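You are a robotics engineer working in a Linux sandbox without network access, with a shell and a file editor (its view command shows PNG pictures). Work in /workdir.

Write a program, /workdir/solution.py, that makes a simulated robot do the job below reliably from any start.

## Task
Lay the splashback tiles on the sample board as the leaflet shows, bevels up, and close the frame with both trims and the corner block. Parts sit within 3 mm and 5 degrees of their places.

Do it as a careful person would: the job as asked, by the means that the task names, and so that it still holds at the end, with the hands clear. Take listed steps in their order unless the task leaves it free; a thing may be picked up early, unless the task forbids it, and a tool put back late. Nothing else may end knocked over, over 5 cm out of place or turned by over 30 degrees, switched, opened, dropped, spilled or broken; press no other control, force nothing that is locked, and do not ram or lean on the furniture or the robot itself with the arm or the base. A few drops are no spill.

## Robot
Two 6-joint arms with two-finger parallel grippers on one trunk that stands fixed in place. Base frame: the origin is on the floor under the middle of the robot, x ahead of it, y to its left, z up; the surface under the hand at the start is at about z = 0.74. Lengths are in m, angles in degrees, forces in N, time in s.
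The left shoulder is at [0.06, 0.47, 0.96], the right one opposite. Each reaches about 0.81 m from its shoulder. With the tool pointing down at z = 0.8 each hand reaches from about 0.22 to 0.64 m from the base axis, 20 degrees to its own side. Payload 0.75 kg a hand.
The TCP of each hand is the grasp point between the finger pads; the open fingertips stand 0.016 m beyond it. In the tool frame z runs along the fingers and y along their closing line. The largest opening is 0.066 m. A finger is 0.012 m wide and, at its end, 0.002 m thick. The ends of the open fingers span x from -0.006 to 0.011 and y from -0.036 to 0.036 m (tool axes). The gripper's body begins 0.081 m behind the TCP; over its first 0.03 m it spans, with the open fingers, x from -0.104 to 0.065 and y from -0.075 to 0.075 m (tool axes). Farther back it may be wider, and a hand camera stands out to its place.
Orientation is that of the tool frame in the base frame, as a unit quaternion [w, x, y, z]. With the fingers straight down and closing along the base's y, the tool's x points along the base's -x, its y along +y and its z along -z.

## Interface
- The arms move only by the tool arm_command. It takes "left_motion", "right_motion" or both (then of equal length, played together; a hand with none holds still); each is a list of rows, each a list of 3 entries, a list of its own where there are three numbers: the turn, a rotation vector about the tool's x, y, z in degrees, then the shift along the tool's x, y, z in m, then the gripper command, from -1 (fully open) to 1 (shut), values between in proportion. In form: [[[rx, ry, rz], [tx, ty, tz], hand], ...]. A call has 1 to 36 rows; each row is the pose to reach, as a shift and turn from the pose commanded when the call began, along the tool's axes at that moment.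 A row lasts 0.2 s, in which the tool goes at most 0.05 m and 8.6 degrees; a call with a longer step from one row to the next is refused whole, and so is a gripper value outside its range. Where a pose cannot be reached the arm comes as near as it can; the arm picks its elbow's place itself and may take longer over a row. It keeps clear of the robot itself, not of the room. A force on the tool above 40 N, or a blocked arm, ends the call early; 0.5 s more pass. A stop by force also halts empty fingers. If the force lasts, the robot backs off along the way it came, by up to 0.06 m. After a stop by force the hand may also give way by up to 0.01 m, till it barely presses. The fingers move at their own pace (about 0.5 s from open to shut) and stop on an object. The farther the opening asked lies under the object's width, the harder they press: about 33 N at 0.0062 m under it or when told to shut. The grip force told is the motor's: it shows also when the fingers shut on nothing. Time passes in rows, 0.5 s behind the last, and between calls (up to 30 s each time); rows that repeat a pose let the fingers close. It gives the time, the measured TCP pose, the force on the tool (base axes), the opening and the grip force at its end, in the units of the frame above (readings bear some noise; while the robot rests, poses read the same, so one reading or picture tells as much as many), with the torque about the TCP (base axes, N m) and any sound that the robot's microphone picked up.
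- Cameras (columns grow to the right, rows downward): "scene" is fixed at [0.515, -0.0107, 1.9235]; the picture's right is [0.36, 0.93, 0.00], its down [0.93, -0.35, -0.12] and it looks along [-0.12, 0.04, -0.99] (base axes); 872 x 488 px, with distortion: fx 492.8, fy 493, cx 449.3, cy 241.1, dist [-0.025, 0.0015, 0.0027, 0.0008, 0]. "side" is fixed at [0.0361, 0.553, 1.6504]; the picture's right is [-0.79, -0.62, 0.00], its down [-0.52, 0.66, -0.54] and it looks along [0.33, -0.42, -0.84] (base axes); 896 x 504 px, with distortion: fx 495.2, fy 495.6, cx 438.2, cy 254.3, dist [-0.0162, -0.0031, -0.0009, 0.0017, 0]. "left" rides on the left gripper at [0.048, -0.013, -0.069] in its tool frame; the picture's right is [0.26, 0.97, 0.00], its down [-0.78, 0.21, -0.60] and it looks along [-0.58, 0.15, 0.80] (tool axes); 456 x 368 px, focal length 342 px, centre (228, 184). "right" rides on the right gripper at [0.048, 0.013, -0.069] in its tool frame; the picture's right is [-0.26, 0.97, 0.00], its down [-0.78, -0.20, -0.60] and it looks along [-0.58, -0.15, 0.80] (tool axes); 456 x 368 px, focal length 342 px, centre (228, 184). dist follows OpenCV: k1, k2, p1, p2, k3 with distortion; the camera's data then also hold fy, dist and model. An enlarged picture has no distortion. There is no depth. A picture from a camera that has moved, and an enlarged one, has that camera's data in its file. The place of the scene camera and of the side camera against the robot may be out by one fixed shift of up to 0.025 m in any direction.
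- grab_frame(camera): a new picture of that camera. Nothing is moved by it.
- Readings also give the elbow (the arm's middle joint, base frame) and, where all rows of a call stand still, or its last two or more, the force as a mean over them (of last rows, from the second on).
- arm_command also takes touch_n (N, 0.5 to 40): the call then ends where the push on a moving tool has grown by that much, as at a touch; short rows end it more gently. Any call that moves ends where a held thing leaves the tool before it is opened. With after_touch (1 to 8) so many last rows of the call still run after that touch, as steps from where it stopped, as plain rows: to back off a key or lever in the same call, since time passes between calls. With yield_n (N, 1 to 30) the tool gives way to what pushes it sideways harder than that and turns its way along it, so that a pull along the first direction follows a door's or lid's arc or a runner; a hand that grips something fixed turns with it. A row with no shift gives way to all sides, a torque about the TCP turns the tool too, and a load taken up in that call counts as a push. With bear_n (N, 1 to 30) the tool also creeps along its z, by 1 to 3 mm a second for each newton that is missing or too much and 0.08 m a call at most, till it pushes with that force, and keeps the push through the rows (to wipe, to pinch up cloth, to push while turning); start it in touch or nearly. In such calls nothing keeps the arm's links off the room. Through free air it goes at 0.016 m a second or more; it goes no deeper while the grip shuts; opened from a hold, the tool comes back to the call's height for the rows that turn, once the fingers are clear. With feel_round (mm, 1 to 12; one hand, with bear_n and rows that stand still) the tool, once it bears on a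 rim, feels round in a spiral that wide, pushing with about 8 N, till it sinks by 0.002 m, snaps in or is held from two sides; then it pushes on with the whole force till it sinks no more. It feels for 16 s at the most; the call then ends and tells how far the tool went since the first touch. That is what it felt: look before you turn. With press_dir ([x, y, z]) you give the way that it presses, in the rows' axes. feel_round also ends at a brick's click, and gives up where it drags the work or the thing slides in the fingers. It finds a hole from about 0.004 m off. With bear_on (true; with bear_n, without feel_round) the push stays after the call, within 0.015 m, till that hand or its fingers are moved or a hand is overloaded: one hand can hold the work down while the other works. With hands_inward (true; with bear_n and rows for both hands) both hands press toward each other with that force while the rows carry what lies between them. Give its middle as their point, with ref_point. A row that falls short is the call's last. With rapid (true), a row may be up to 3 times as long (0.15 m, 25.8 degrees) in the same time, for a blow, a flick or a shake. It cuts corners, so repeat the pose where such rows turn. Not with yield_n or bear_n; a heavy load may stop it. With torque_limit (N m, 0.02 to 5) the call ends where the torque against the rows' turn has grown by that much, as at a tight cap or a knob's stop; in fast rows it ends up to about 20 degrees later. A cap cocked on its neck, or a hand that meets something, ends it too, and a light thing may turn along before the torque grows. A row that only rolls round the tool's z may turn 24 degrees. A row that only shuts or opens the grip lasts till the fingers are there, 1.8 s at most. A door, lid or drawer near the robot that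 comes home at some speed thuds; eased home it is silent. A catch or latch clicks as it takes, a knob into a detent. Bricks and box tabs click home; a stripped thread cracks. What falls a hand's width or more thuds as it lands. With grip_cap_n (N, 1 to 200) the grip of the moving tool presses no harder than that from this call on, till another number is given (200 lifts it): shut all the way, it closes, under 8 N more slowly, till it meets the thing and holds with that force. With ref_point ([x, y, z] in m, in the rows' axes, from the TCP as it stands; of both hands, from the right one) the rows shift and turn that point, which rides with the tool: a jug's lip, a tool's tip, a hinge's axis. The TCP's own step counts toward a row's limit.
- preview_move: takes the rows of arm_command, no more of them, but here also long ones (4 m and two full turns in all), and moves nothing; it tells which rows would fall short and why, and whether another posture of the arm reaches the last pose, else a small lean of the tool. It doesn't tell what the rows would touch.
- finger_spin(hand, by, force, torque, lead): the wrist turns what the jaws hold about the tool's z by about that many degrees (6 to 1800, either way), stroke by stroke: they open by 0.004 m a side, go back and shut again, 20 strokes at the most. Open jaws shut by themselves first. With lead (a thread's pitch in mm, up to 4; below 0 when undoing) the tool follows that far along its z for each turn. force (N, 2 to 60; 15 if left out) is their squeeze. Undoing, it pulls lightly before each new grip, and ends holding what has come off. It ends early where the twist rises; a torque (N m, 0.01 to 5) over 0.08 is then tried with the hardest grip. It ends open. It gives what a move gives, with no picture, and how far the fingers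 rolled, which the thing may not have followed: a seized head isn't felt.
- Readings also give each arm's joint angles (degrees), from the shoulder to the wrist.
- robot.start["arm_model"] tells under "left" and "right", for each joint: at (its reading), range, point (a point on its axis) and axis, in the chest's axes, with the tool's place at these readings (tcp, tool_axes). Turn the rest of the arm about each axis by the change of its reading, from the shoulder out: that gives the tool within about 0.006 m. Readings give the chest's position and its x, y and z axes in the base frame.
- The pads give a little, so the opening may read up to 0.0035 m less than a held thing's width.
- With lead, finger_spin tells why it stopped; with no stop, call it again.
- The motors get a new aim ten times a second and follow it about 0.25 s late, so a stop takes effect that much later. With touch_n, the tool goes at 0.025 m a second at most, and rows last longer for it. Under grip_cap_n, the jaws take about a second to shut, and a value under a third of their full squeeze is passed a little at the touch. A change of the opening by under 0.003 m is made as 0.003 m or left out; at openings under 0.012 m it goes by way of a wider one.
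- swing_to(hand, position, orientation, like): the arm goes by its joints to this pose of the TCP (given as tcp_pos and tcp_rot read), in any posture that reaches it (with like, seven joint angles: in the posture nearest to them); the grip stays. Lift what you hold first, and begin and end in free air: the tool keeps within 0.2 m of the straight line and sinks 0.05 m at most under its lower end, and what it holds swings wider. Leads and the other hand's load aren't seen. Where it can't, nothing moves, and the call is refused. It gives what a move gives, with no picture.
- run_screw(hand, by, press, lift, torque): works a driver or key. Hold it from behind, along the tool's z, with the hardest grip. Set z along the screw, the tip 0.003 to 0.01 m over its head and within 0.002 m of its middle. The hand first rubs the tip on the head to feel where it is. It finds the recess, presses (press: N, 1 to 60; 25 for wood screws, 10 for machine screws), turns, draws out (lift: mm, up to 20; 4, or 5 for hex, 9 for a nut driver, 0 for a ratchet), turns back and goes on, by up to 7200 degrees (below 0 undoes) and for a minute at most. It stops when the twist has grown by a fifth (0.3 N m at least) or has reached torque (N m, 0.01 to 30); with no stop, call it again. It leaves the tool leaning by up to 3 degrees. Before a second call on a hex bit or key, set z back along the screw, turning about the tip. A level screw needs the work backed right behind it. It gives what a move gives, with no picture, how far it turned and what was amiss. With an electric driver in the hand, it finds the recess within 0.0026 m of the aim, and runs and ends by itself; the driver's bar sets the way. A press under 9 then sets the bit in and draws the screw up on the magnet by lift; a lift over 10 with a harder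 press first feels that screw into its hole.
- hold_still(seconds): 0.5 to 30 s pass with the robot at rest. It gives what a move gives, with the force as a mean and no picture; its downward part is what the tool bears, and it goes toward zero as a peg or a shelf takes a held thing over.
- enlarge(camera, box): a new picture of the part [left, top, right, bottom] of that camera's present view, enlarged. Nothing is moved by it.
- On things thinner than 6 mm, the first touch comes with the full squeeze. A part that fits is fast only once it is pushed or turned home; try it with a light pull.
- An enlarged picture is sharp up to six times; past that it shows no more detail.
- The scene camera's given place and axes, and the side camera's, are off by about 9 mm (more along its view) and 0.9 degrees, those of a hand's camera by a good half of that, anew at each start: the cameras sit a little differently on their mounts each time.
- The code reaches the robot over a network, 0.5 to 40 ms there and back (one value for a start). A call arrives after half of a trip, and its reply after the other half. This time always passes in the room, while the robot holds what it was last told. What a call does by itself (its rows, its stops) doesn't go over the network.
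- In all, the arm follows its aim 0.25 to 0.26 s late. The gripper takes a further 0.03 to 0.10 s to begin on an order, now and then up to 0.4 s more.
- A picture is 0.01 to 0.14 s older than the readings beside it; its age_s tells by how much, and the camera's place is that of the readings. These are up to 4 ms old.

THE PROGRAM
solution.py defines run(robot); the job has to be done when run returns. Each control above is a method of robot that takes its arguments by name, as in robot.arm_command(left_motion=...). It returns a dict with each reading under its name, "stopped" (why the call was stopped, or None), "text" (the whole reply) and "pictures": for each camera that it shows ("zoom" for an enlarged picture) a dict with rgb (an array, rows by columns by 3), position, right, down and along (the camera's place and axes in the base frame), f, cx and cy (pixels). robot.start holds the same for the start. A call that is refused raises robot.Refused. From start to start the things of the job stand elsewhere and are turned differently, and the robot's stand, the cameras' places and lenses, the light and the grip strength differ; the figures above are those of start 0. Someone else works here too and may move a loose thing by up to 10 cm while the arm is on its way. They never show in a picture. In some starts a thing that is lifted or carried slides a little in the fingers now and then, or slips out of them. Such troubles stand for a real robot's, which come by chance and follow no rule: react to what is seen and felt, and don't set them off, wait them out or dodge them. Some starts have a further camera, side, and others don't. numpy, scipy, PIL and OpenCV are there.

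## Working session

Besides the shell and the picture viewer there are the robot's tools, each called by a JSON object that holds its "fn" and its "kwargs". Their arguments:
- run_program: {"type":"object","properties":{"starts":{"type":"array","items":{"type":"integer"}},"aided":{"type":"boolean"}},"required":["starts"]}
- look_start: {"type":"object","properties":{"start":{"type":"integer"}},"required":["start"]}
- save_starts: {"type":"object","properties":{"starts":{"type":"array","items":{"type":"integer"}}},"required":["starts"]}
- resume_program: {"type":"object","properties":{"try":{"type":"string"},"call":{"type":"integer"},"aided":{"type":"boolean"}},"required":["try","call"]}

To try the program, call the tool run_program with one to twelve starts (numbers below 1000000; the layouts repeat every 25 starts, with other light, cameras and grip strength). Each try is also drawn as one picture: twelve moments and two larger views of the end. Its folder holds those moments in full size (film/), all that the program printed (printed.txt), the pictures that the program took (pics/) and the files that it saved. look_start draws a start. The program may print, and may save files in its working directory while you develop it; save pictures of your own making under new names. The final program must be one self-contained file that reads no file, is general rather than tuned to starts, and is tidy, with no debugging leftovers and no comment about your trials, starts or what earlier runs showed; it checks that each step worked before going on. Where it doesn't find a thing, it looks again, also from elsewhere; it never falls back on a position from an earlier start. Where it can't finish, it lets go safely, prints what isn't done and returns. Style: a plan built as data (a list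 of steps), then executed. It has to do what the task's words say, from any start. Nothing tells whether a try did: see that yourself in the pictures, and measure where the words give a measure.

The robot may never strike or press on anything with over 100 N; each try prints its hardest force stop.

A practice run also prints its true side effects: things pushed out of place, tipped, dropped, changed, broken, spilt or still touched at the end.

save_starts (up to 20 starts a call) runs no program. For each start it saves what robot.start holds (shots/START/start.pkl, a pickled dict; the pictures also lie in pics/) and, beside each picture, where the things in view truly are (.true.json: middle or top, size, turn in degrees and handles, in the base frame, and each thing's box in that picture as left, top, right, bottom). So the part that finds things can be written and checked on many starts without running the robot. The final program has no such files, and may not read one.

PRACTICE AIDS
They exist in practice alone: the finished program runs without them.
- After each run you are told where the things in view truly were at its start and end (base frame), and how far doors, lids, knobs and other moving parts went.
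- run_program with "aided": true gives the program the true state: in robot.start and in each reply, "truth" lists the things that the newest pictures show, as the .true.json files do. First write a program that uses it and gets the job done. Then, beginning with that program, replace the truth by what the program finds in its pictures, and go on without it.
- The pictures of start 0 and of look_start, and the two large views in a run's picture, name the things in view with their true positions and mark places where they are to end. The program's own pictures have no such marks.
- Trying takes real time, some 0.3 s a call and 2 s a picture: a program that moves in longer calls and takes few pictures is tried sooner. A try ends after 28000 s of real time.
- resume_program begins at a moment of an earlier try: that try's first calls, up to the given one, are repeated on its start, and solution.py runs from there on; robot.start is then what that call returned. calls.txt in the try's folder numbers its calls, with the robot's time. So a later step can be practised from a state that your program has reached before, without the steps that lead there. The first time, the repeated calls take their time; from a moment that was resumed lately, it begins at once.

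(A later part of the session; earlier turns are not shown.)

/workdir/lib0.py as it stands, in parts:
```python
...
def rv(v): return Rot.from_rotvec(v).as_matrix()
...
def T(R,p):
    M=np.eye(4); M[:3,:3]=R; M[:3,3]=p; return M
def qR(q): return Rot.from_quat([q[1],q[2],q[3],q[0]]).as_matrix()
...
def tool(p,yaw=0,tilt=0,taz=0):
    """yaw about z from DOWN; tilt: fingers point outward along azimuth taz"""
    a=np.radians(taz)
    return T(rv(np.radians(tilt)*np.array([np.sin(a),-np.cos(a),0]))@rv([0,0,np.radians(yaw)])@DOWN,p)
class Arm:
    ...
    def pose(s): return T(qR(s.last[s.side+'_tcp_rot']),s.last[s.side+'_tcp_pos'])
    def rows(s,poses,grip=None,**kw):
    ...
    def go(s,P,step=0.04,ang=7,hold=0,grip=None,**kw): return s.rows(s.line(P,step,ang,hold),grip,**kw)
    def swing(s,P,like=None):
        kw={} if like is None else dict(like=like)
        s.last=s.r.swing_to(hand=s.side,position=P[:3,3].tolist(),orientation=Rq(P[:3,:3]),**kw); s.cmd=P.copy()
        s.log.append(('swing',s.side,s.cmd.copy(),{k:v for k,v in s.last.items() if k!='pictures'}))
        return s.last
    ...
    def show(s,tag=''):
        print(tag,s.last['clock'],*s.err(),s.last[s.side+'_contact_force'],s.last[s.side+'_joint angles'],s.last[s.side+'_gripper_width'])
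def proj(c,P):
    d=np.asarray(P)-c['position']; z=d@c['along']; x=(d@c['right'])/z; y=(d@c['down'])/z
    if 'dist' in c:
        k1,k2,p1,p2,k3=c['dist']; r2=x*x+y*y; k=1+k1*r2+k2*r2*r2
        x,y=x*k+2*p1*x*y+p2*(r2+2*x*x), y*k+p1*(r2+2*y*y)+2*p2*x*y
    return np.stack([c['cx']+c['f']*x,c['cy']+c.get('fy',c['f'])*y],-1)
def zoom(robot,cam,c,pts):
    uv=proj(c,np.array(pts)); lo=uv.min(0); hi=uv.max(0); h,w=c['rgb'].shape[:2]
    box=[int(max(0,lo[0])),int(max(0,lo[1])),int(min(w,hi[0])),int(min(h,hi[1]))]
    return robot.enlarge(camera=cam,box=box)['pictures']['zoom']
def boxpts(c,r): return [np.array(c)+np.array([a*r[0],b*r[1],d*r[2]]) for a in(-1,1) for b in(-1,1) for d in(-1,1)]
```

```bash
cd /workdir && head -62 runs/004_start8/printed.txt; python3 -c "
import pickle,cv2,numpy as np
log=pickle.load(open('runs/004_start8/log.pkl','rb'))
ims=[l[2]['rgb'][...,::-1] for l in log if l[0]=='pic']
cv2.imwrite('v/a.jpg',np.vstack(ims))
print(log[0][3]['text'])
"
```

```text
L park 1.7 [ 0.5 -0.7 -4.8] [0.97 0.16 0.32] [0.8, -5.9, 2.5] [85.6, -15.1, 0.0, 114.8, 0.1, 81.4, -4.2] 0.066
0.8641297817230225
R park 3.4 [ 1.4  0.5 -4.5] [-1.3   0.16 -0.16] [0.5, 5.9, 1.3] [85.5, -15.0, 0.0, 114.6, 0.1, 81.7, -4.3] 0.066
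1.750962257385254
2.7160961627960205
3.264599561691284
over 6.6 [-3.3 -1.6 -8.8] [-0.8   0.69  0.11] [-7.7, -6.9, -1.8] [41.2, 30.8, 0.0, 64.3, -0.1, 86.0, 41.0] 0.066
4.633623123168945
down 7.7 [-1.8  0.3 -2.3] [-0.34  0.23  0.11] [1.0, 1.1, 3.3] [41.2, 35.3, 0.0, 74.7, -0.1, 70.5, 41.0] 0.066
5.141909599304199
wait 8.4 [-1.6  0.3 -3.5] [-0.46  0.23  0.11] [0.0, 0.8, 3.3] [41.2, 35.4, 0.0, 74.8, -0.1, 70.4, 41.0] 0.066
wait 9.2 [-1.6  0.2 -3.7] [-0.46  0.23  0.11] [0.5, 0.5, 2.9] [41.2, 35.5, 0.0, 74.8, -0.1, 70.3, 41.0] 0.066
wait 9.9 [-1.7  0.1 -3.9] [-0.46  0.23  0.11] [1.7, 1.3, 1.7] [41.2, 35.5, 0.0, 74.8, -0.1, 70.3, 41.0] 0.066
3s 13.4 [-2.  -0.6 -4.9] [-0.57  0.34  0.23] [2.0, 1.9, 2.2] [41.1, 35.5, 0.0, 74.9, -0.1, 70.3, 41.0] 0.066
ax0 1 14.1 [-3.8 -1.4 -6.3] [-0.69  0.46  0.23] [-5.6, -4.5, 0.5] [41.0, 35.7, 0.0, 74.9, -0.1, 70.3, 40.9] 0.066
ax0 1 14.8 [-4.1 -2.8 -7.8] [-0.8   0.69  0.11] [-7.2, -6.0, 0.2] [40.8, 36.0, 0.0, 74.7, -0.1, 70.3, 40.7] 0.066
ax0 1 15.6 [-4.  -2.7 -7.2] [-0.69  0.57  0.11] [-8.0, -5.8, 0.8] [40.6, 36.2, 0.0, 74.2, -0.1, 70.6, 40.5] 0.066
ax0 1 16.3 [-4.  -2.9 -7.5] [-0.69  0.57  0.11] [-7.4, -7.0, -0.5] [40.5, 36.6, 0.0, 73.6, -0.1, 70.8, 40.3] 0.066
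ax0 1 17.0 [-4.3 -2.9 -7.3] [-0.69  0.57  0.11] [-8.1, -6.8, 0.3] [40.3, 36.8, 0.0, 73.2, -0.1, 71.1, 40.2] 0.066
ax0 -1 17.7 [-2.2 -2.9 -7.6] [-0.69  0.69  0.23] [-0.7, -0.5, 0.2] [40.3, 36.8, 0.0, 73.1, -0.1, 71.1, 40.2] 0.066
ax0 -1 18.4 [-0.6 -2.7 -8. ] [-0.8   0.69  0.11] [3.9, 3.1, 1.3] [40.4, 36.8, 0.0, 73.2, -0.1, 71.0, 40.3] 0.066
ax0 -1 19.2 [ -0.5  -2.9 -10.4] [-0.92  0.92  0.11] [5.6, 3.4, 1.4] [40.5, 36.8, 0.0, 73.7, -0.1, 70.7, 40.4] 0.066
ax0 -1 19.9 [ -0.4  -3.4 -12.4] [-1.15  1.03  0.11] [5.2, 3.8, 0.1] [40.6, 36.8, 0.0, 74.1, -0.1, 70.6, 40.5] 0.066
ax0 -1 20.6 [ -0.8  -3.6 -14.9] [-1.26  1.26  0.11] [6.1, 6.1, 0.2] [40.8, 36.8, 0.0, 74.7, -0.1, 70.4, 40.6] 0.066
ax0 -1 21.3 [ -1.7  -3.7 -17.5] [-1.49  1.49  0.23] [8.4, 7.7, -1.7] [41.0, 36.8, 0.0, 75.2, -0.1, 70.2, 40.8] 0.066
ax0 -1 22.0 [ -1.7  -4.1 -17.5] [-1.49  1.49  0.23] [9.0, 6.2, -2.0] [41.1, 36.5, 0.0, 75.7, -0.1, 70.0, 40.9] 0.066
ax0 -1 22.8 [ -1.9  -2.7 -18.1] [-1.49  1.49  0.23] [8.9, 7.8, -2.2] [41.4, 36.4, 0.0, 76.1, -0.1, 69.7, 41.1] 0.066
ax0 -1 23.5 [ -1.7  -4.  -18.1] [-1.49  1.49  0.23] [8.8, 8.3, -1.6] [41.4, 36.0, 0.0, 76.8, -0.1, 69.4, 41.2] 0.066
ax0 -1 24.2 [ -2.3  -3.4 -17.8] [-1.49  1.49  0.23] [10.0, 7.6, -1.8] [41.7, 35.6, 0.0, 77.4, -0.1, 69.2, 41.5] 0.066
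ax0 1 24.9 [ -4.8  -3.  -17.7] [-1.49  1.49  0.23] [4.5, 3.1, -2.3] [41.7, 35.6, 0.0, 77.4, -0.1, 69.2, 41.5] 0.066
ax0 1 25.6 [ -6.3  -3.5 -17.5] [-1.49  1.49  0.23] [-1.9, -2.6, -2.7] [41.6, 35.6, 0.0, 77.4, -0.1, 69.2, 41.4] 0.066
ax0 1 26.4 [ -5.1  -3.8 -14.9] [-1.26  1.26  0.23] [-3.7, -3.6, -2.3] [41.4, 35.6, 0.0, 76.8, -0.1, 69.4, 41.2] 0.066
ax0 1 27.1 [ -5.7  -3.3 -13.2] [-1.15  1.03  0.23] [-5.0, -4.2, -0.9] [41.3, 35.6, 0.0, 76.5, -0.1, 69.5, 41.1] 0.066
ax0 1 27.8 [ -5.3  -2.3 -10.4] [-0.92  0.8   0.23] [-5.8, -4.7, -0.3] [41.2, 35.6, 0.0, 75.9, -0.1, 69.7, 41.0] 0.066
ax1 1 28.5 [-4.4 -3.5 -8.8] [-0.8   0.69  0.23] [-5.9, -5.9, -0.8] [41.2, 35.6, 0.0, 75.6, -0.1, 69.9, 41.0] 0.066
ax1 1 29.2 [-3.1 -4.2 -7.1] [-0.69  0.69  0.23] [-6.6, -6.7, -0.5] [41.2, 35.8, 0.0, 74.9, -0.1, 70.4, 41.0] 0.066
ax1 1 29.9 [-3.6 -3.9 -7.7] [-0.69  0.69  0.23] [-6.4, -6.1, -0.3] [41.4, 36.0, 0.0, 74.6, -0.1, 70.4, 41.2] 0.066
ax1 1 30.7 [-3.  -3.9 -6.9] [-0.69  0.57  0.23] [-7.9, -6.3, -0.6] [41.6, 36.3, 0.0, 73.9, -0.1, 70.8, 41.4] 0.066
ax1 1 31.4 [-3.2 -3.8 -6.7] [-0.69  0.57  0.23] [-6.5, -7.3, -0.2] [41.8, 36.5, 0.0, 73.5, -0.1, 71.0, 41.6] 0.066
ax1 -1 32.1 [-3.2 -1.7 -6.7] [-0.69  0.57  0.23] [-1.1, -0.1, 2.2] [41.8, 36.5, 0.0, 73.4, -0.1, 71.0, 41.6] 0.066
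ax1 -1 32.8 [-2.7 -0.1 -6.8] [-0.69  0.57  0.23] [3.0, 3.5, 0.2] [41.7, 36.5, 0.0, 73.4, -0.1, 71.0, 41.5] 0.066
ax1 -1 33.5 [-3.2 -1.1 -9.7] [-0.92  0.92  0.23] [5.2, 4.2, 1.0] [41.5, 36.5, 0.0, 74.1, -0.1, 70.7, 41.3] 0.066
ax1 -1 34.3 [ -3.3  -1.3 -12. ] [-1.03  1.03  0.23] [4.4, 4.0, -0.2] [41.3, 36.5, 0.0, 74.5, -0.1, 70.4, 41.1] 0.066
ax1 -1 35.0 [ -3.5  -1.6 -14.4] [-1.15  1.26  0.11] [6.4, 5.9, 0.0] [41.1, 36.5, 0.0, 75.0, -0.1, 70.1, 41.0] 0.066
ax1 -1 35.7 [ -3.   -1.3 -15. ] [-1.26  1.26  0.11] [6.0, 6.3, -0.7] [41.0, 36.5, 0.0, 75.2, -0.1, 70.1, 40.8] 0.066
ax1 -1 36.4 [ -2.9  -2.3 -17. ] [-1.37  1.49  0.11] [8.5, 7.7, -1.1] [40.7, 36.5, 0.0, 75.7, -0.1, 70.0, 40.6] 0.066
ax1 -1 37.1 [ -3.3  -1.8 -18. ] [-1.49  1.6   0.11] [9.4, 7.5, -2.7] [40.6, 36.4, 0.0, 76.0, -0.1, 69.7, 40.5] 0.066
ax1 -1 37.9 [ -3.6  -1.9 -18.4] [-1.49  1.6   0.11] [8.2, 7.2, -1.3] [40.4, 36.1, 0.0, 76.6, -0.1, 69.4, 40.3] 0.066
ax1 -1 38.6 [ -4.   -1.  -18.2] [-1.49  1.6   0.11] [7.4, 7.2, -2.4] [40.4, 36.0, 0.0, 76.9, -0.1, 69.3, 40.2] 0.066
ax1 1 39.3 [ -4.   -3.  -18.1] [-1.49  1.6   0.11] [4.1, 3.9, -2.0] [40.4, 35.9, 0.0, 76.9, -0.1, 69.3, 40.2] 0.066
ax1 1 40.0 [ -4.1  -4.8 -17.9] [-1.49  1.6   0.11] [3.5, 2.7, -2.5] [40.4, 35.9, 0.0, 76.9, -0.1, 69.3, 40.2] 0.066
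ax1 1 40.7 [ -4.3  -5.4 -16.8] [-1.37  1.49  0.11] [-2.1, -2.4, -2.8] [40.5, 35.9, 0.0, 76.7, -0.1, 69.5, 40.4] 0.066
ax1 1 41.5 [ -4.1  -4.9 -14.9] [-1.26  1.26  0.11] [-4.3, -3.3, -1.8] [40.7, 35.9, 0.0, 76.3, -0.1, 69.5, 40.6] 0.066
ax1 1 42.2 [ -3.7  -4.9 -12.6] [-1.03  1.15  0.11] [-4.8, -3.8, -1.7] [40.9, 35.9, 0.0, 75.9, -0.1, 69.8, 40.7] 0.066
ax2 1 42.9 [ -3.9  -5.1 -14.3] [-1.03  1.15  0.11] [-3.4, -2.4, -0.6] [40.9, 35.9, 0.0, 75.8, -0.1, 70.0, 40.7] 0.066
ax2 1 43.6 [ -4.4  -5.6 -16. ] [-1.26  1.37  0.11] [-3.3, -2.5, -2.0] [40.9, 35.9, 0.0, 75.8, -0.1, 70.3, 40.7] 0.066
ax2 1 44.3 [ -4.4  -5.4 -16.3] [-1.37  1.37  0.11] [-3.0, -2.3, -2.5] [40.9, 35.9, 0.0, 75.4, -0.1, 70.7, 40.7] 0.066
ax2 1 45.1 [ -4.2  -5.1 -17.5] [-1.37  1.49  0.11] [-0.4, 0.1, -3.1] [40.9, 35.9, 0.0, 75.3, -0.1, 71.0, 40.7] 0.066
ax2 1 45.8 [ -4.8  -5.6 -19.1] [-1.6   1.72  0.11] [-0.9, -1.2, -3.9] [40.9, 35.8, 0.0, 75.2, -0.1, 71.3, 40.7] 0.066
ax2 -1 46.5 [ -4.7  -5.5 -16.8] [-1.6   1.72  0.11] [1.4, 1.5, -1.5] [40.9, 35.8, 0.0, 75.2, -0.1, 71.3, 40.7] 0.066
ax2 -1 47.2 [ -4.9  -5.3 -14.3] [-1.49  1.6   0.11] [-2.2, -2.3, -0.6] [40.9, 35.8, 0.0, 75.1, -0.1, 71.3, 40.7] 0.066
ax2 -1 48.0 [ -3.9  -4.3 -12.2] [-1.26  1.37  0.11] [-0.7, -0.5, -0.2] [40.9, 35.8, 0.0, 75.1, -0.1, 71.0, 40.8] 0.066
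clock: 1.7
left_tcp_pos: [0.0805, 0.1993, 1.0152]
left_tcp_rot: [-0.007, 0.705, 0.709, 0.005]
left_contact_force: [0.8, -5.9, 2.5]
left_torque: [0.03, -0.01, 0.01]
left_gripper_width: 0.066
left_gripper_force: 0.1
left_joint angles: [85.6, -15.1, 0.0, 114.8, 0.1, 81.4, -4.2]
left_elbow: [0.0581, 0.4909, 1.265]
right_tcp_pos: [0.2753, -0.0859, 1.0781]
right_tcp_rot: [-0.004, -0.002, 1.0, -0.007]
right_contact_force: [-1.3, -2.9, -1.8]
right_torque: [0.11, -0.1, -0.01]
right_gripper_width: 0.066
right_gripper_force: 0.1
right_joint angles: [60.7, 17.7, 0.0, 62.7, 0.1, 100.6, 60.5]
right_elbow: [0.1319, -0.3409, 1.228]
chest position: [0.0, 0.0001, 0.96]
chest axes: [[1.0, 0.0, 0.0], [0.0, 1.0, 0.0], [0.0, 0.0, 1.0]]
```

View /workdir/v/a.jpg

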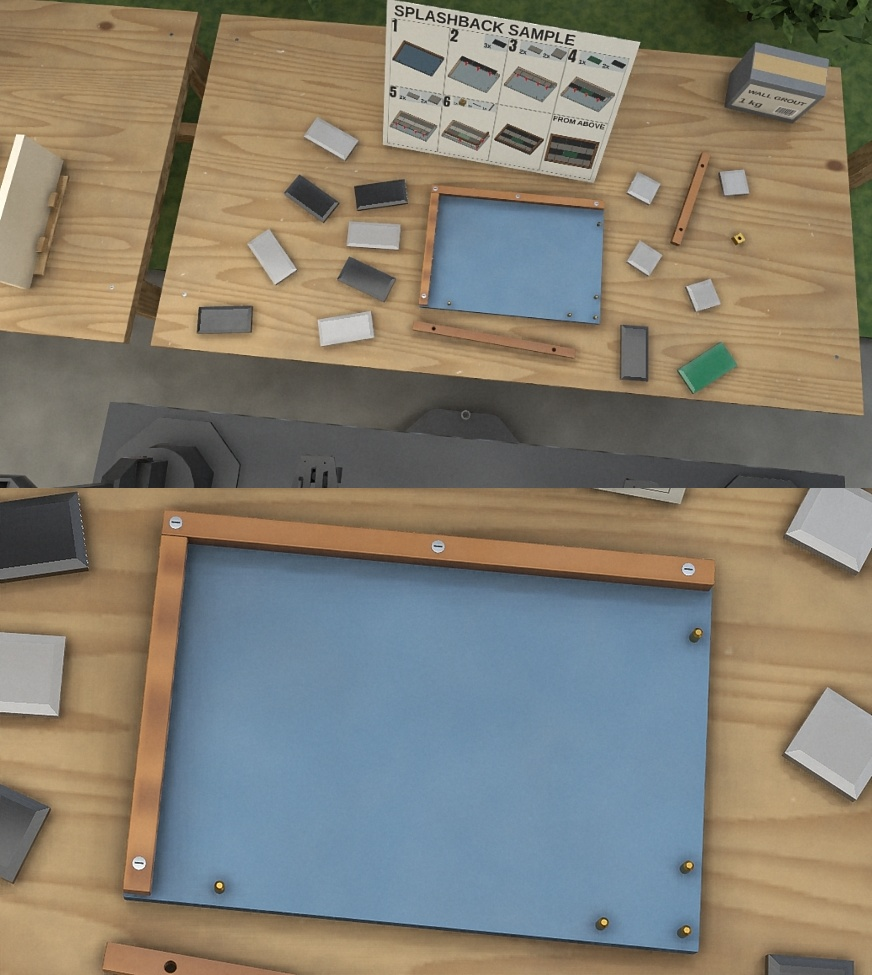

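```bash
cd /workdir && cat >> lib0.py <<'EOF'
UP=np.hypot(0.3,0.05955); FORE=0.3; HAND=0.1997; BEND=np.arctan2(0.05955,0.3)
def Rx(a): return rv([a,0,0])
def Ry(a): return rv([0,a,0])
def Rz(a): return rv([0,0,a])
TOOLM=np.array([[0,0,1.],[0,1,0],[-1,0,0]])  # tool axes in last link (x along fingers)
def shoulder(side): return np.array([0.06,0.47 if side=='left' else -0.47,0.96])
def fk(side,q):
    """q: azimuth, upper-arm elevation (down positive), elbow bend, roll, pitch, roll"""
    R=Rz(q[0])@Ry(q[1]); p=shoulder(side)+R[:,0]*UP
    R=R@Ry(q[2]); p=p+R[:,0]*FORE
    R=R@Rx(q[3])@Ry(q[4])@Rx(q[5])
    return T(R@TOOLM,p+R[:,0]*HAND)
def ik(side,P):
    w=P[:3,3]-HAND*P[:3,2]-shoulder(side); r=np.hypot(w[0],w[1]); d=np.linalg.norm(w)
    c=(d*d-UP*UP-FORE*FORE)/(2*UP*FORE); e=np.arccos(np.clip(c,-1,1))
    s=-np.arctan2(w[2],r)-np.arctan2(FORE*np.sin(e),UP+FORE*np.cos(e)); a=np.arctan2(w[1],w[0])
    M=(Rz(a)@Ry(s+e)).T@P[:3,:3]@TOOLM.T
    return np.array([a,s,e,np.arctan2(M[1,0],-M[2,0]),np.arccos(M[0,0]),np.arctan2(M[0,1],M[0,2])])
EOF
python3 - <<'EOF'
exec(open('/workdir/lib0.py').read())
np.set_printoptions(precision=2,suppress=True,linewidth=200)
for s in (0,5,12):
  d=pickle.load(open(f'/workdir/shots/{s}/start.pkl','rb'))
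  for side in('left','right'):
    m=d['arm_model'][side]; p=np.array(m['point']); 
    P=T(np.array(m['tool_axes']).T,np.array(m['tcp'])+[0,0,0.96])
    print(side,np.linalg.norm(p[3]-p[1]),np.linalg.norm(p[5]-p[3]),np.linalg.norm(np.array(m['tcp'])-p[5]),np.degrees(ik(side,P)),m['at'])
log=pickle.load(open('/workdir/runs/004_start8/log.pkl','rb'))
for l in log:
    if l[0]=='pic': continue
    side=l[1]; P=T(qR(l[3][side+'_tcp_rot']),l[3][side+'_tcp_pos'])
    q=np.degrees(ik(side,P)); qc=np.degrees(ik(side,l[2]))
    print(l[3]['clock'],qc[:3],q-qc)
EOF
```

```text
left 0.30583618163977916 0.30002899859846877 0.1997174504143291 [-51.35 -65.78  64.46   0.04  92.06 -51.18] [51.34, 13.0, 0.0, 75.67, -0.01, 92.1, 51.13]
right 0.3058201432214693 0.3000509456742305 0.19972686349111884 [ 60.47 -63.38  55.27  -0.01  99.04  60.24] [60.45, 15.4, 0.0, 66.47, 0.03, 99.08, 60.18]
left 0.30587597159633184 0.2999667148201613 0.19972636280671616 [-51.37 -65.41  65.12   0.09  91.2  -51.2 ] [51.37, 13.37, 0.0, 76.34, -0.05, 91.23, 51.16]
right 0.30587170513141615 0.3000193493760027 0.19981774195501262 [ 52.13 -62.09  64.37  -0.07  88.48  51.99] [52.12, 16.69, 0.0, 75.57, -0.03, 88.53, 51.93]
left 0.30583582196989284 0.2999504292378993 0.19972596225829034 [-39.88 -74.38  79.39  -0.06  85.89 -39.74] [39.88, 4.41, 0.0, 90.58, 0.09, 85.93, 39.69]
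right 0.3058521211304574 0.30003206495306467 0.199730167976698 [ 55.33 -46.49  42.83   0.1   94.64  54.96] [55.32, 32.29, 0.0, 54.04, 0.14, 94.67, 54.91]
1.7 [-85.76 -94.85 103.49] [ 0.16  0.94  0.07 -0.09 -0.03 -0.15]
3.4 [ 85.76 -94.85 103.49] [-0.33  1.12 -0.15  0.06  0.34 -0.18]
6.6 [ 40.97 -48.2   51.7 ] [ 0.17  0.18  1.39 -0.15 -0.52  0.07]
7.7 [ 40.97 -43.72  63.53] [ 0.2   0.21  0.09 -0.12  0.1   0.13]
8.4 [ 40.97 -43.72  63.53] [ 0.22  0.38  0.04 -0.21  0.06  0.18]
9.2 [ 40.97 -43.72  63.53] [ 0.21  0.38  0.08 -0.21  0.02  0.17]
9.9 [ 40.97 -43.72  63.53] [ 0.21  0.37  0.14 -0.21 -0.03  0.17]
14.1 [ 40.82 -43.42  63.  ] [ 0.25  0.26  0.83 -0.23 -0.29  0.1 ]
14.8 [ 40.67 -43.12  62.46] [ 0.13  0.31  1.04 -0.17 -0.3   0.07]
15.6 [ 40.53 -42.82  61.92] [ 0.12  0.17  1.15 -0.16 -0.44  0.06]
16.3 [ 40.38 -42.51  61.37] [ 0.1   0.16  1.23 -0.16 -0.51  0.04]
17.0 [ 40.24 -42.2   60.81] [ 0.12  0.1   1.31 -0.16 -0.52  0.06]
17.7 [ 40.38 -42.51  61.37] [-0.06  0.5   0.64 -0.09 -0.17 -0.26]
18.4 [ 40.53 -42.82  61.92] [-0.12  0.86  0.09 -0.18  0.1  -0.18]
19.2 [ 40.67 -43.12  62.46] [-0.17  1.2  -0.03 -0.11  0.13 -0.25]
19.9 [ 40.82 -43.42  63.  ] [-0.18  1.46 -0.09 -0.21  0.16 -0.23]
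20.6 [ 40.97 -43.72  63.53] [-0.2   1.74 -0.07 -0.14  0.11 -0.26]
21.3 [ 41.12 -44.02  64.06] [-0.13  2.02 -0.03 -0.16  0.11 -0.3 ]
22.0 [ 41.27 -44.31  64.58] [-0.17  1.97  0.07 -0.16  0.06 -0.34]
22.8 [ 41.42 -44.6   65.1 ] [-0.03  2.17 -0.16 -0.15  0.09 -0.21]
23.5 [ 41.58 -44.89  65.61] [-0.16  2.04  0.09 -0.15 -0.03 -0.34]
24.2 [ 41.73 -45.18  66.12] [-0.07  2.01  0.1  -0.14 -0.01 -0.24]
24.9 [ 41.58 -44.89  65.61] [ 0.16  1.7   0.63 -0.13 -0.23 -0.02]
25.6 [ 41.42 -44.6   65.1 ] [ 0.23  1.4   1.12 -0.14 -0.42  0.05]
26.4 [ 41.27 -44.31  64.58] [ 0.11  1.1   1.1  -0.12 -0.43 -0.08]
27.1 [ 41.12 -44.02  64.06] [ 0.22  0.77  1.34 -0.19 -0.58  0.06]
27.8 [ 40.97 -43.72  63.53] [ 0.27  0.51  1.21 -0.17 -0.52  0.1 ]
28.5 [ 41.14 -43.46  63.07] [ 0.09  0.26  1.34 -0.16 -0.55 -0.08]
29.2 [ 41.31 -43.2   62.6 ] [-0.1   0.17  1.14 -0.07 -0.34 -0.31]
29.9 [ 41.48 -42.94  62.13] [-0.04  0.18  1.25 -0.07 -0.46 -0.24]
30.7 [ 41.65 -42.67  61.65] [-0.05  0.14  1.15 -0.14 -0.4  -0.23]
31.4 [ 41.82 -42.4   61.17] [-0.03  0.11  1.17 -0.14 -0.39 -0.21]
32.1 [ 41.65 -42.67  61.65] [ 0.15  0.39  0.66 -0.14 -0.17 -0.03]
32.8 [ 41.48 -42.94  62.13] [ 0.25  0.68  0.15 -0.14  0.05  0.07]
33.5 [ 41.31 -43.2   62.6 ] [ 0.18  0.98  0.23 -0.09  0.09 -0.02]
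34.3 [ 41.14 -43.46  63.07] [ 0.17  1.22  0.26 -0.1  -0.03 -0.02]
35.0 [ 40.97 -43.72  63.53] [ 0.14  1.51  0.25 -0.04 -0.05  0.04]
35.7 [ 40.8  -43.98  63.99] [ 0.16  1.72 -0.   -0.14  0.06  0.1 ]
36.4 [ 40.63 -44.23  64.44] [ 0.05  1.94  0.03 -0.08  0.06 -0.04]
37.1 [ 40.45 -44.48  64.89] [ 0.13  2.13 -0.1  -0.1   0.16  0.05]
37.9 [ 40.28 -44.74  65.34] [ 0.14  2.11  0.03 -0.1   0.05  0.06]
38.6 [ 40.1  -44.98  65.78] [ 0.25  2.15 -0.08 -0.11  0.11  0.18]
39.3 [ 40.28 -44.74  65.34] [ 0.07  1.89  0.36 -0.11 -0.06 -0.  ]
40.0 [ 40.45 -44.48  64.89] [-0.08  1.64  0.77 -0.1  -0.22 -0.15]
40.7 [ 40.63 -44.23  64.44] [-0.12  1.33  1.08 -0.09 -0.39 -0.2 ]
41.5 [ 40.8  -43.98  63.99] [-0.06  1.1   1.1  -0.14 -0.42 -0.13]
42.2 [ 40.97 -43.72  63.53] [-0.13  0.81  1.13 -0.03 -0.4  -0.24]
42.9 [ 40.97 -43.86  63.38] [-0.14  0.88  1.36 -0.03 -0.7  -0.24]
43.6 [ 40.97 -44.    63.22] [-0.13  1.08  1.36 -0.06 -0.57 -0.23]
44.3 [ 40.97 -44.14  63.06] [-0.08  1.16  1.27 -0.15 -0.49 -0.14]
45.1 [ 40.97 -44.27  62.9 ] [-0.1   1.36  1.15 -0.07 -0.48 -0.19]
45.8 [ 40.97 -44.41  62.73] [-0.09  1.54  1.17 -0.1  -0.36 -0.17]
46.5 [ 40.97 -44.27  62.9 ] [-0.09  1.41  0.93 -0.1   0.01 -0.17]
47.2 [ 40.97 -44.14  63.06] [-0.06  1.12  0.94 -0.08  0.13 -0.15]
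48.0 [ 40.97 -44.    63.22] [-0.06  1.03  0.67 -0.06  0.17 -0.15]
48.7 [ 40.97 -43.86  63.38] [ 0.03  0.87  0.56 -0.2   0.1  -0.02]
49.4 [ 40.97 -43.72  63.53] [-0.05  0.78  0.34 -0.09  0.01 -0.13]
50.1 [ 40.97 -43.58  63.68] [-0.01  0.6   0.28 -0.15  0.   -0.07]
50.8 [ 40.97 -43.43  63.83] [-0.02  0.42  0.4  -0.14 -0.09 -0.08]
51.5 [ 40.97 -43.29  63.98] [ 0.02  0.33  0.17 -0.22  0.14 -0.02]
52.3 [ 40.97 -43.14  64.12] [-0.04  0.2   0.28 -0.04  0.01 -0.14]
53.0 [ 40.97 -42.99  64.26] [-0.03  0.1   0.23 -0.04  0.15 -0.14]
53.7 [ 40.97 -43.14  64.12] [-0.03  0.24  0.55 -0.04 -0.31 -0.13]
54.4 [ 40.97 -43.29  63.98] [-0.02  0.38  0.72 -0.04 -0.62 -0.12]
55.1 [ 40.97 -43.43  63.83] [ 0.03  0.58  0.78 -0.15 -0.48 -0.03]
55.9 [ 40.97 -43.58  63.68] [-0.04  0.73  0.92 -0.01 -0.44 -0.15]
56.6 [ 40.97 -43.72  63.53] [ 0.03  0.98  0.78 -0.12 -0.15 -0.04]
```

```bash
cd /workdir
cat > e2.py <<'EOF'
def run(robot):
    log=[]; L=Arm(robot,'left',log); R=Arm(robot,'right',log); sc=robot.start['pictures']['scene']; sd=robot.start['pictures']['side']
    L.swing(tool([0.08,0.2,1.02],-90))
    def hp(tag): log.append(('pic',tag,robot.grab_frame(camera='right')['pictures']['right'],R.last))
    # gripper lying level under the scene camera
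    for k,roll in enumerate((0,90)):
        Rm=np.array([[0,0,1.],[0,1,0],[-1,0,0]]); Rm=Rz(np.radians(90))@Rm@Rz(np.radians(roll+180))
        P=T(Rm,[0.35,0.1,1.2]); R.swing(P); R.go(P,hold=2,grip=-1); R.show('level')
        c=R.pose()
        log.append(('pic',f'g{roll}',zoom(robot,'scene',sc,boxpts(c[:3,3]-0.1*c[:3,2],[0.14,0.15,0])),R.last))
        log.append(('pic',f'f{roll}',zoom(robot,'scene',sc,boxpts(c[:3,3]-0.02*c[:3,2],[0.04,0.05,0])),R.last))
        R.go(P,hold=4,grip=1); R.show('shut')
        log.append(('pic',f'fs{roll}',zoom(robot,'scene',sc,boxpts(c[:3,3]-0.02*c[:3,2],[0.04,0.05,0])),R.last))
    R.swing(tool([0.45,-0.1,1.0]))
    R.go(tool([0.47,-0.1,0.83]),grip=-1,hold=3); hp('h_open'); R.show()
    R.go(R.cmd,grip=0,hold=3); hp('h_half'); R.show()
    R.go(R.cmd,grip=1,hold=3); hp('h_shut'); R.show()
    R.go(tool([0.53,-0.297,0.85],-30),grip=-1); hp('h_tile')
    R.go(tool([0.53,-0.297,0.80],-30),grip=-1); hp('h_tile2')
    R.go(tool([0.42,-0.2,0.9],0),grip=-1); hp('h_3')
    pickle.dump(log,open('log.pkl','wb'))
EOF
cat lib0.py e2.py > solution.py
cat > mont.py <<'EOF'
import sys,pickle,cv2,numpy as np
def montage(ims,cols,path,scale=1):
    h=max(i.shape[0] for i in ims); w=max(i.shape[1] for i in ims); rows=-(-len(ims)//cols)
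    M=np.zeros((rows*h,cols*w,3),np.uint8)
    for k,i in enumerate(ims): M[k//cols*h:k//cols*h+i.shape[0],k%cols*w:k%cols*w+i.shape[1]]=i
    if scale!=1: M=cv2.resize(M,None,fx=scale,fy=scale,interpolation=cv2.INTER_AREA)
    cv2.imwrite(path,M,[cv2.IMWRITE_JPEG_QUALITY,92])
if __name__=='__main__':
    log=pickle.load(open(sys.argv[1],'rb')); pre=tuple(sys.argv[2].split(','))
    ims=[]
    for l in log:
        if l[0]=='pic' and l[1].startswith(pre):
            i=np.ascontiguousarray(l[2]['rgb'][...,::-1]); cv2.putText(i,l[1],(5,18),0,0.6,(0,0,255),1); ims.append(i)
    montage(ims,int(sys.argv[3]),'/workdir/v/a.jpg',float(sys.argv[4]) if len(sys.argv)>4 else 1)
EOF
```

```text
(no output)
```

{"fn": "run_program", "kwargs": {"starts": [8]}}

```text
start 8: the program ran to its end; ended at 25 s after 26 calls; force stops 0; side effects: none; picture: runs/005_start8/film.png
truly, at the start (base frame, m): black tile middle [0.34, 0.468, 0.745], turned -83.0 degrees; black tile middle [0.44, 0.218, 0.745], turned 70.0 degrees; black tile middle [0.352, -0.283, 0.745], turned -179.0 degrees; grey half tile middle [0.53, -0.297, 0.745], turned -120.0 degrees; grey tile middle [0.345, 0.244, 0.745], turned -75.0 degrees; grey tile middle [0.714, 0.324, 0.745], turned 64.0 degrees; grey half tile middle [0.699, -0.469, 0.745], turned -79.0 degrees; black tile middle [0.607, 0.212, 0.745], turned 104.0 degrees; green tile middle [0.338, -0.415, 0.745], turned -54.0 degrees; black tile middle [0.588, 0.345, 0.745], turned 60.0 degrees; grey half tile middle [0.47, -0.408, 0.745], turned 22.0 degrees; grey tile middle [0.466, 0.401, 0.745], turned 42.0 degrees; grey tile middle [0.525, 0.215, 0.745], turned -88.0 degrees; grey half tile middle [0.67, -0.293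, 0.745], turned -114.0 degrees; short oak trim middle [0.658, -0.384, 0.747], turned -17.0 degrees; long oak trim middle [0.351, -0.026, 0.747], turned -94.0 degrees
truly, at the end (base frame, m): black tile middle [0.34, 0.468, 0.745], turned -83.0 degrees; black tile middle [0.44, 0.218, 0.745], turned 70.0 degrees; black tile middle [0.352, -0.283, 0.745], turned -179.0 degrees; grey half tile middle [0.53, -0.297, 0.745], turned -120.0 degrees; grey tile middle [0.345, 0.244, 0.745], turned -75.0 degrees; grey tile middle [0.714, 0.324, 0.745], turned 64.0 degrees; grey half tile middle [0.699, -0.469, 0.745], turned -79.0 degrees; black tile middle [0.607, 0.212, 0.745], turned 104.0 degrees; green tile middle [0.338, -0.415, 0.745], turned -54.0 degrees; black tile middle [0.588, 0.345, 0.745], turned 60.0 degrees; grey half tile middle [0.47, -0.408, 0.745], turned 22.0 degrees; grey tile middle [0.466, 0.401, 0.745], turned 42.0 degrees; grey tile middle [0.525, 0.215, 0.745], turned -88.0 degrees; grey half tile middle [0.67, -0.293, 0.745], turned -114.0 degrees; short oak trim middle [0.658, -0.384, 0.747], turned -17.0 degrees; long oak trim middle [0.351, -0.026, 0.747], turned -94.0 degrees
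level 5.3 [-0.5  1.5 -5.3] [-0.57 -0.11  0.46] [0.1, 0.8, 2.6] [52.0, 23.1, 0.0, 70.0, 93.1, 38.4, 85.5] 0.066
shut 7.3 [  0.7   1.8 -10.1] [-1.26  0.69  0.11] [-5.0, -5.6, -1.6] [52.0, 23.2, 0.0, 70.3, 92.5, 38.1, 86.4] 0.0
level 10.7 [ 0.8  2.1 -9.4] [-0.81  0.08  0.08] [-0.7, 1.3, 1.7] [52.0, 23.3, 0.0, 70.4, 93.3, 38.2, 175.2] 0.0658
shut 12.7 [ 0.9  2.1 -9.4] [-0.65  0.    0.16] [-0.5, -0.3, 1.8] [52.0, 23.3, 0.0, 70.4, 93.5, 38.2, 174.9] 0.0
 17.4 [-2.1 -1.1 -4.7] [-0.46  0.57  0.  ] [2.9, 1.7, 1.9] [42.1, 49.0, 0.0, 57.9, 0.1, 73.9, 42.0] 0.0657
 18.9 [-1.7 -1.8 -5.3] [-0.46  0.57  0.  ] [-0.1, 0.9, 1.7] [42.0, 49.0, 0.0, 57.9, 0.1, 73.9, 41.9] 0.0327
 20.5 [-1.8 -1.9 -5.7] [-0.46  0.57  0.  ] [1.3, 0.6, 1.7] [42.0, 49.0, 0.0, 57.9, 0.1, 73.9, 41.9] 0.0
```

```bash
cd /workdir && python3 mont.py runs/005_start8/log.pkl g,f 2 && cp v/a.jpg v/b.jpg && python3 mont.py runs/005_start8/log.pkl h 3
```

```text
(no output)
```

View /workdir/v/b.jpg

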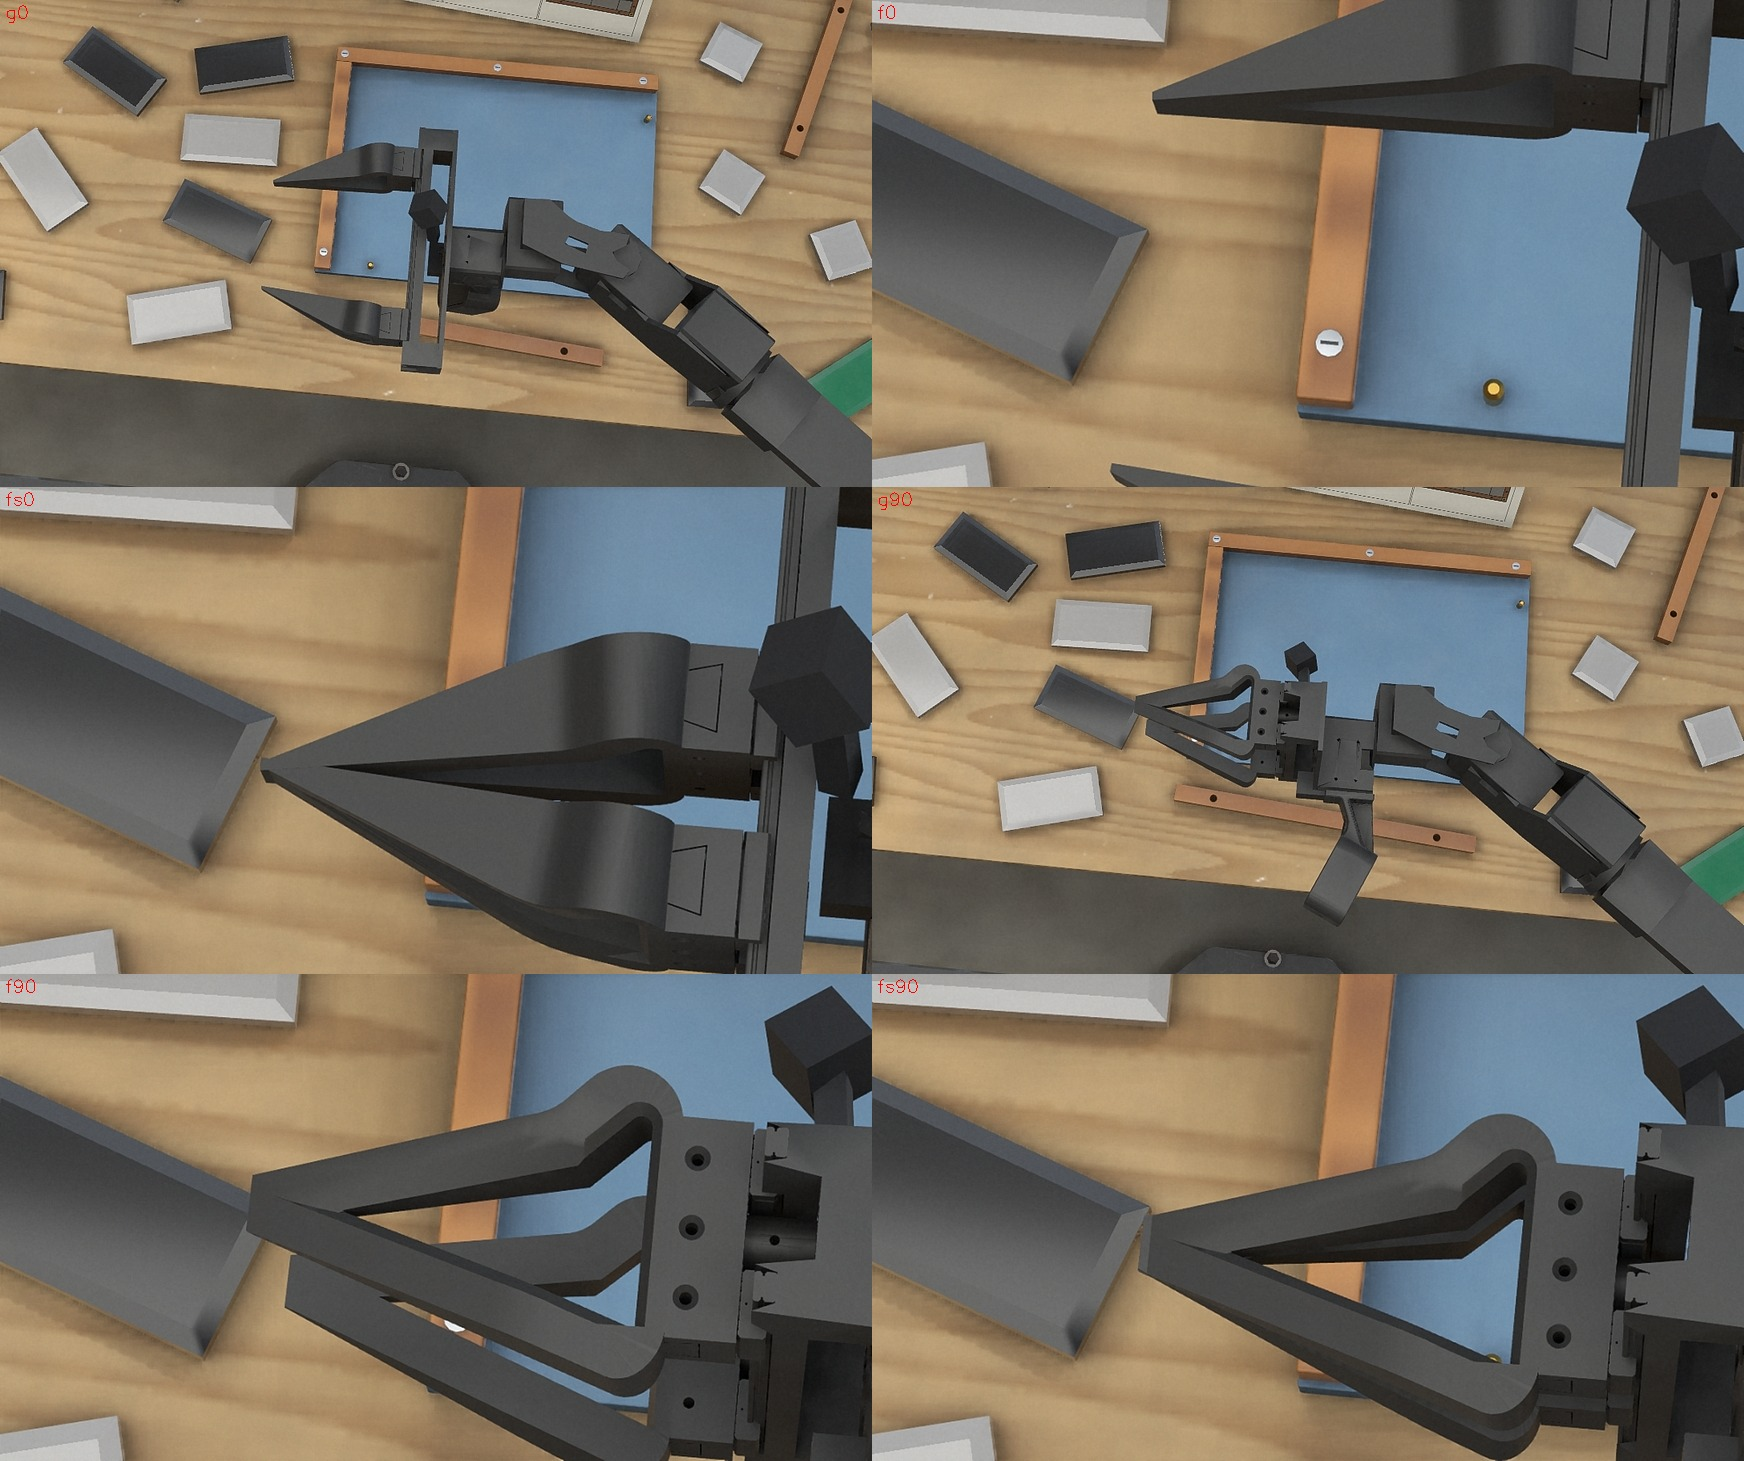

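View /workdir/v/a.jpg

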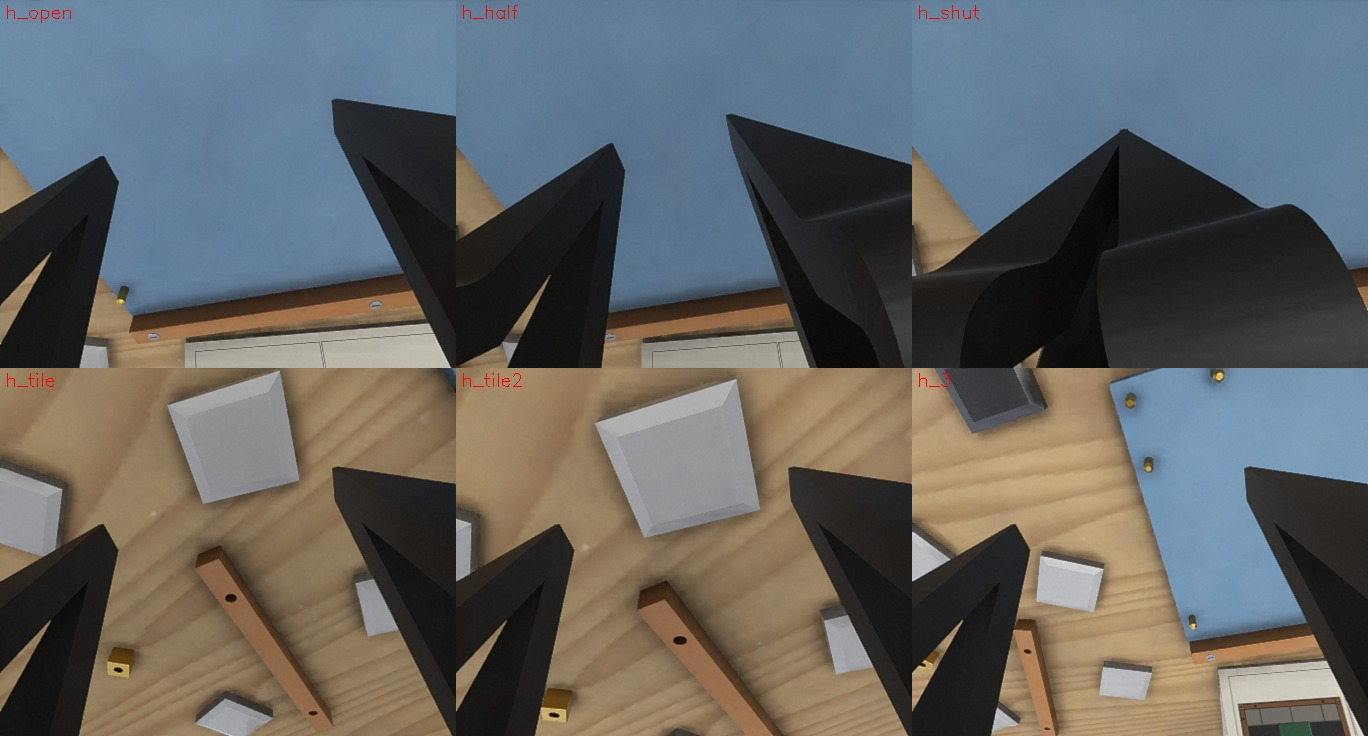

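```bash
cd /workdir && cat > e3.py <<'EOF'
def find_board(c):
    xs=np.arange(0.8,0.2,-0.004); ys=np.arange(0.45,-0.45,-0.004)
    X,Y=np.meshgrid(xs,ys,indexing='ij'); uv=proj(c,np.stack([X,Y,np.full_like(X,0.75)],-1)).astype(np.float32)
    o=cv2.remap(c['rgb'],uv[...,0],uv[...,1],cv2.INTER_LINEAR).astype(np.float32)+4
    u=cv2.GaussianBlur(np.log(o[...,2]/o[...,0]),(0,0),1); s=cv2.blur(u,(74,50)); k=np.argmax(s)
    return np.array([X.flat[k],Y.flat[k],0.75])
def run(robot):
    log=[]; L=Arm(robot,'left',log); R=Arm(robot,'right',log)
    PL,PR=tool([0.08,0.2,1.02],-90),tool([0.08,-0.2,1.02],90)
    L.swing(PL); R.swing(PR)
    sc=robot.grab_frame(camera='scene')['pictures']['scene']; log.append(('pic','scene',sc)); b=find_board(sc)
    log.append(('pic','board',zoom(robot,'scene',sc,boxpts(b,[0.13,0.18,0]))))
    for k,(dx,dy) in enumerate([(-0.1,0.36),(0.14,0.36),(-0.1,-0.36),(0.14,-0.36),(-0.14,0)]):
        log.append(('pic',f'z{k}',zoom(robot,'scene',sc,boxpts(b+[dx,dy,0],[0.14,0.22,0]))))
    for k,(dx,dy) in enumerate([(-0.09,-0.14),(0.09,-0.14),(-0.09,0.14)]):
        log.append(('pic',f'c{k}',zoom(robot,'scene',sc,boxpts(b+[dx,dy,0],[0.04,0.04,0]))))
    rng=np.random.default_rng(int(abs(b[0])*1e5))
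    for A,sg,P0 in((R,-1,PR),(L,1,PL)):
        side=A.side; S=shoulder(side)
        P=tool([b[0]-0.16,b[1]+sg*0.1,0.98]); A.swing(P)
        for k,g in enumerate((-1,-0.5,0,0.5,-1)):
            A.go(P,hold=3,grip=g); log.append(('pic',f'h_{side}_g{k}',robot.grab_frame(camera=side)['pictures'][side],A.last))
        n=0
        while n<22:
            p=np.array([b[0]+rng.uniform(-0.17,0.08),b[1]+sg*rng.uniform(-0.05,0.42),rng.uniform(0.83,0.9)])
            az=np.degrees(np.arctan2(p[1]-S[1],p[0]-S[0])); tilt=rng.uniform(0,35)
            P=tool(p,az+rng.uniform(-160,160),tilt,az+rng.uniform(-40,40)); q=ik(side,P)
            if not 0.4<q[2]<1.9 or abs(q[5])>2.8 or q[4]<0.4: continue
            qa=ik(side,A.cmd); m=max(3,int(np.ceil(max(np.abs(q-qa).max()/0.09,np.linalg.norm(p-A.cmd[:3,3])/0.03))))
            path=[fk(side,qa+(q-qa)*i/m) for i in range(1,m+1)]
            low=min(min((M@[x,y,z,1])[2] for x,y,z in[(0,.036,.016),(0,-.036,.016),(-.104,0,-.08),(.065,0,-.06),(0,.075,-.08),(0,-.075,-.08)]) for M in path)
            if low<0.805: continue
            try: A.rows(path+[P])
            except robot.Refused as e: continue
            log.append(('pic',f'h_{side}_{n}',robot.grab_frame(camera=side)['pictures'][side],A.last,np.sign(q-qa),q)); n+=1
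        A.go(T(A.cmd[:3,:3],A.cmd[:3,3]+0.08*(S+[0,0,0.2]-A.cmd[:3,3])/0.5+[0,0,0.05]))
        A.swing(P0)
    pickle.dump(log,open('log.pkl','wb'))
EOF
cat lib0.py e3.py > solution.py
```

```text
(no output)
```

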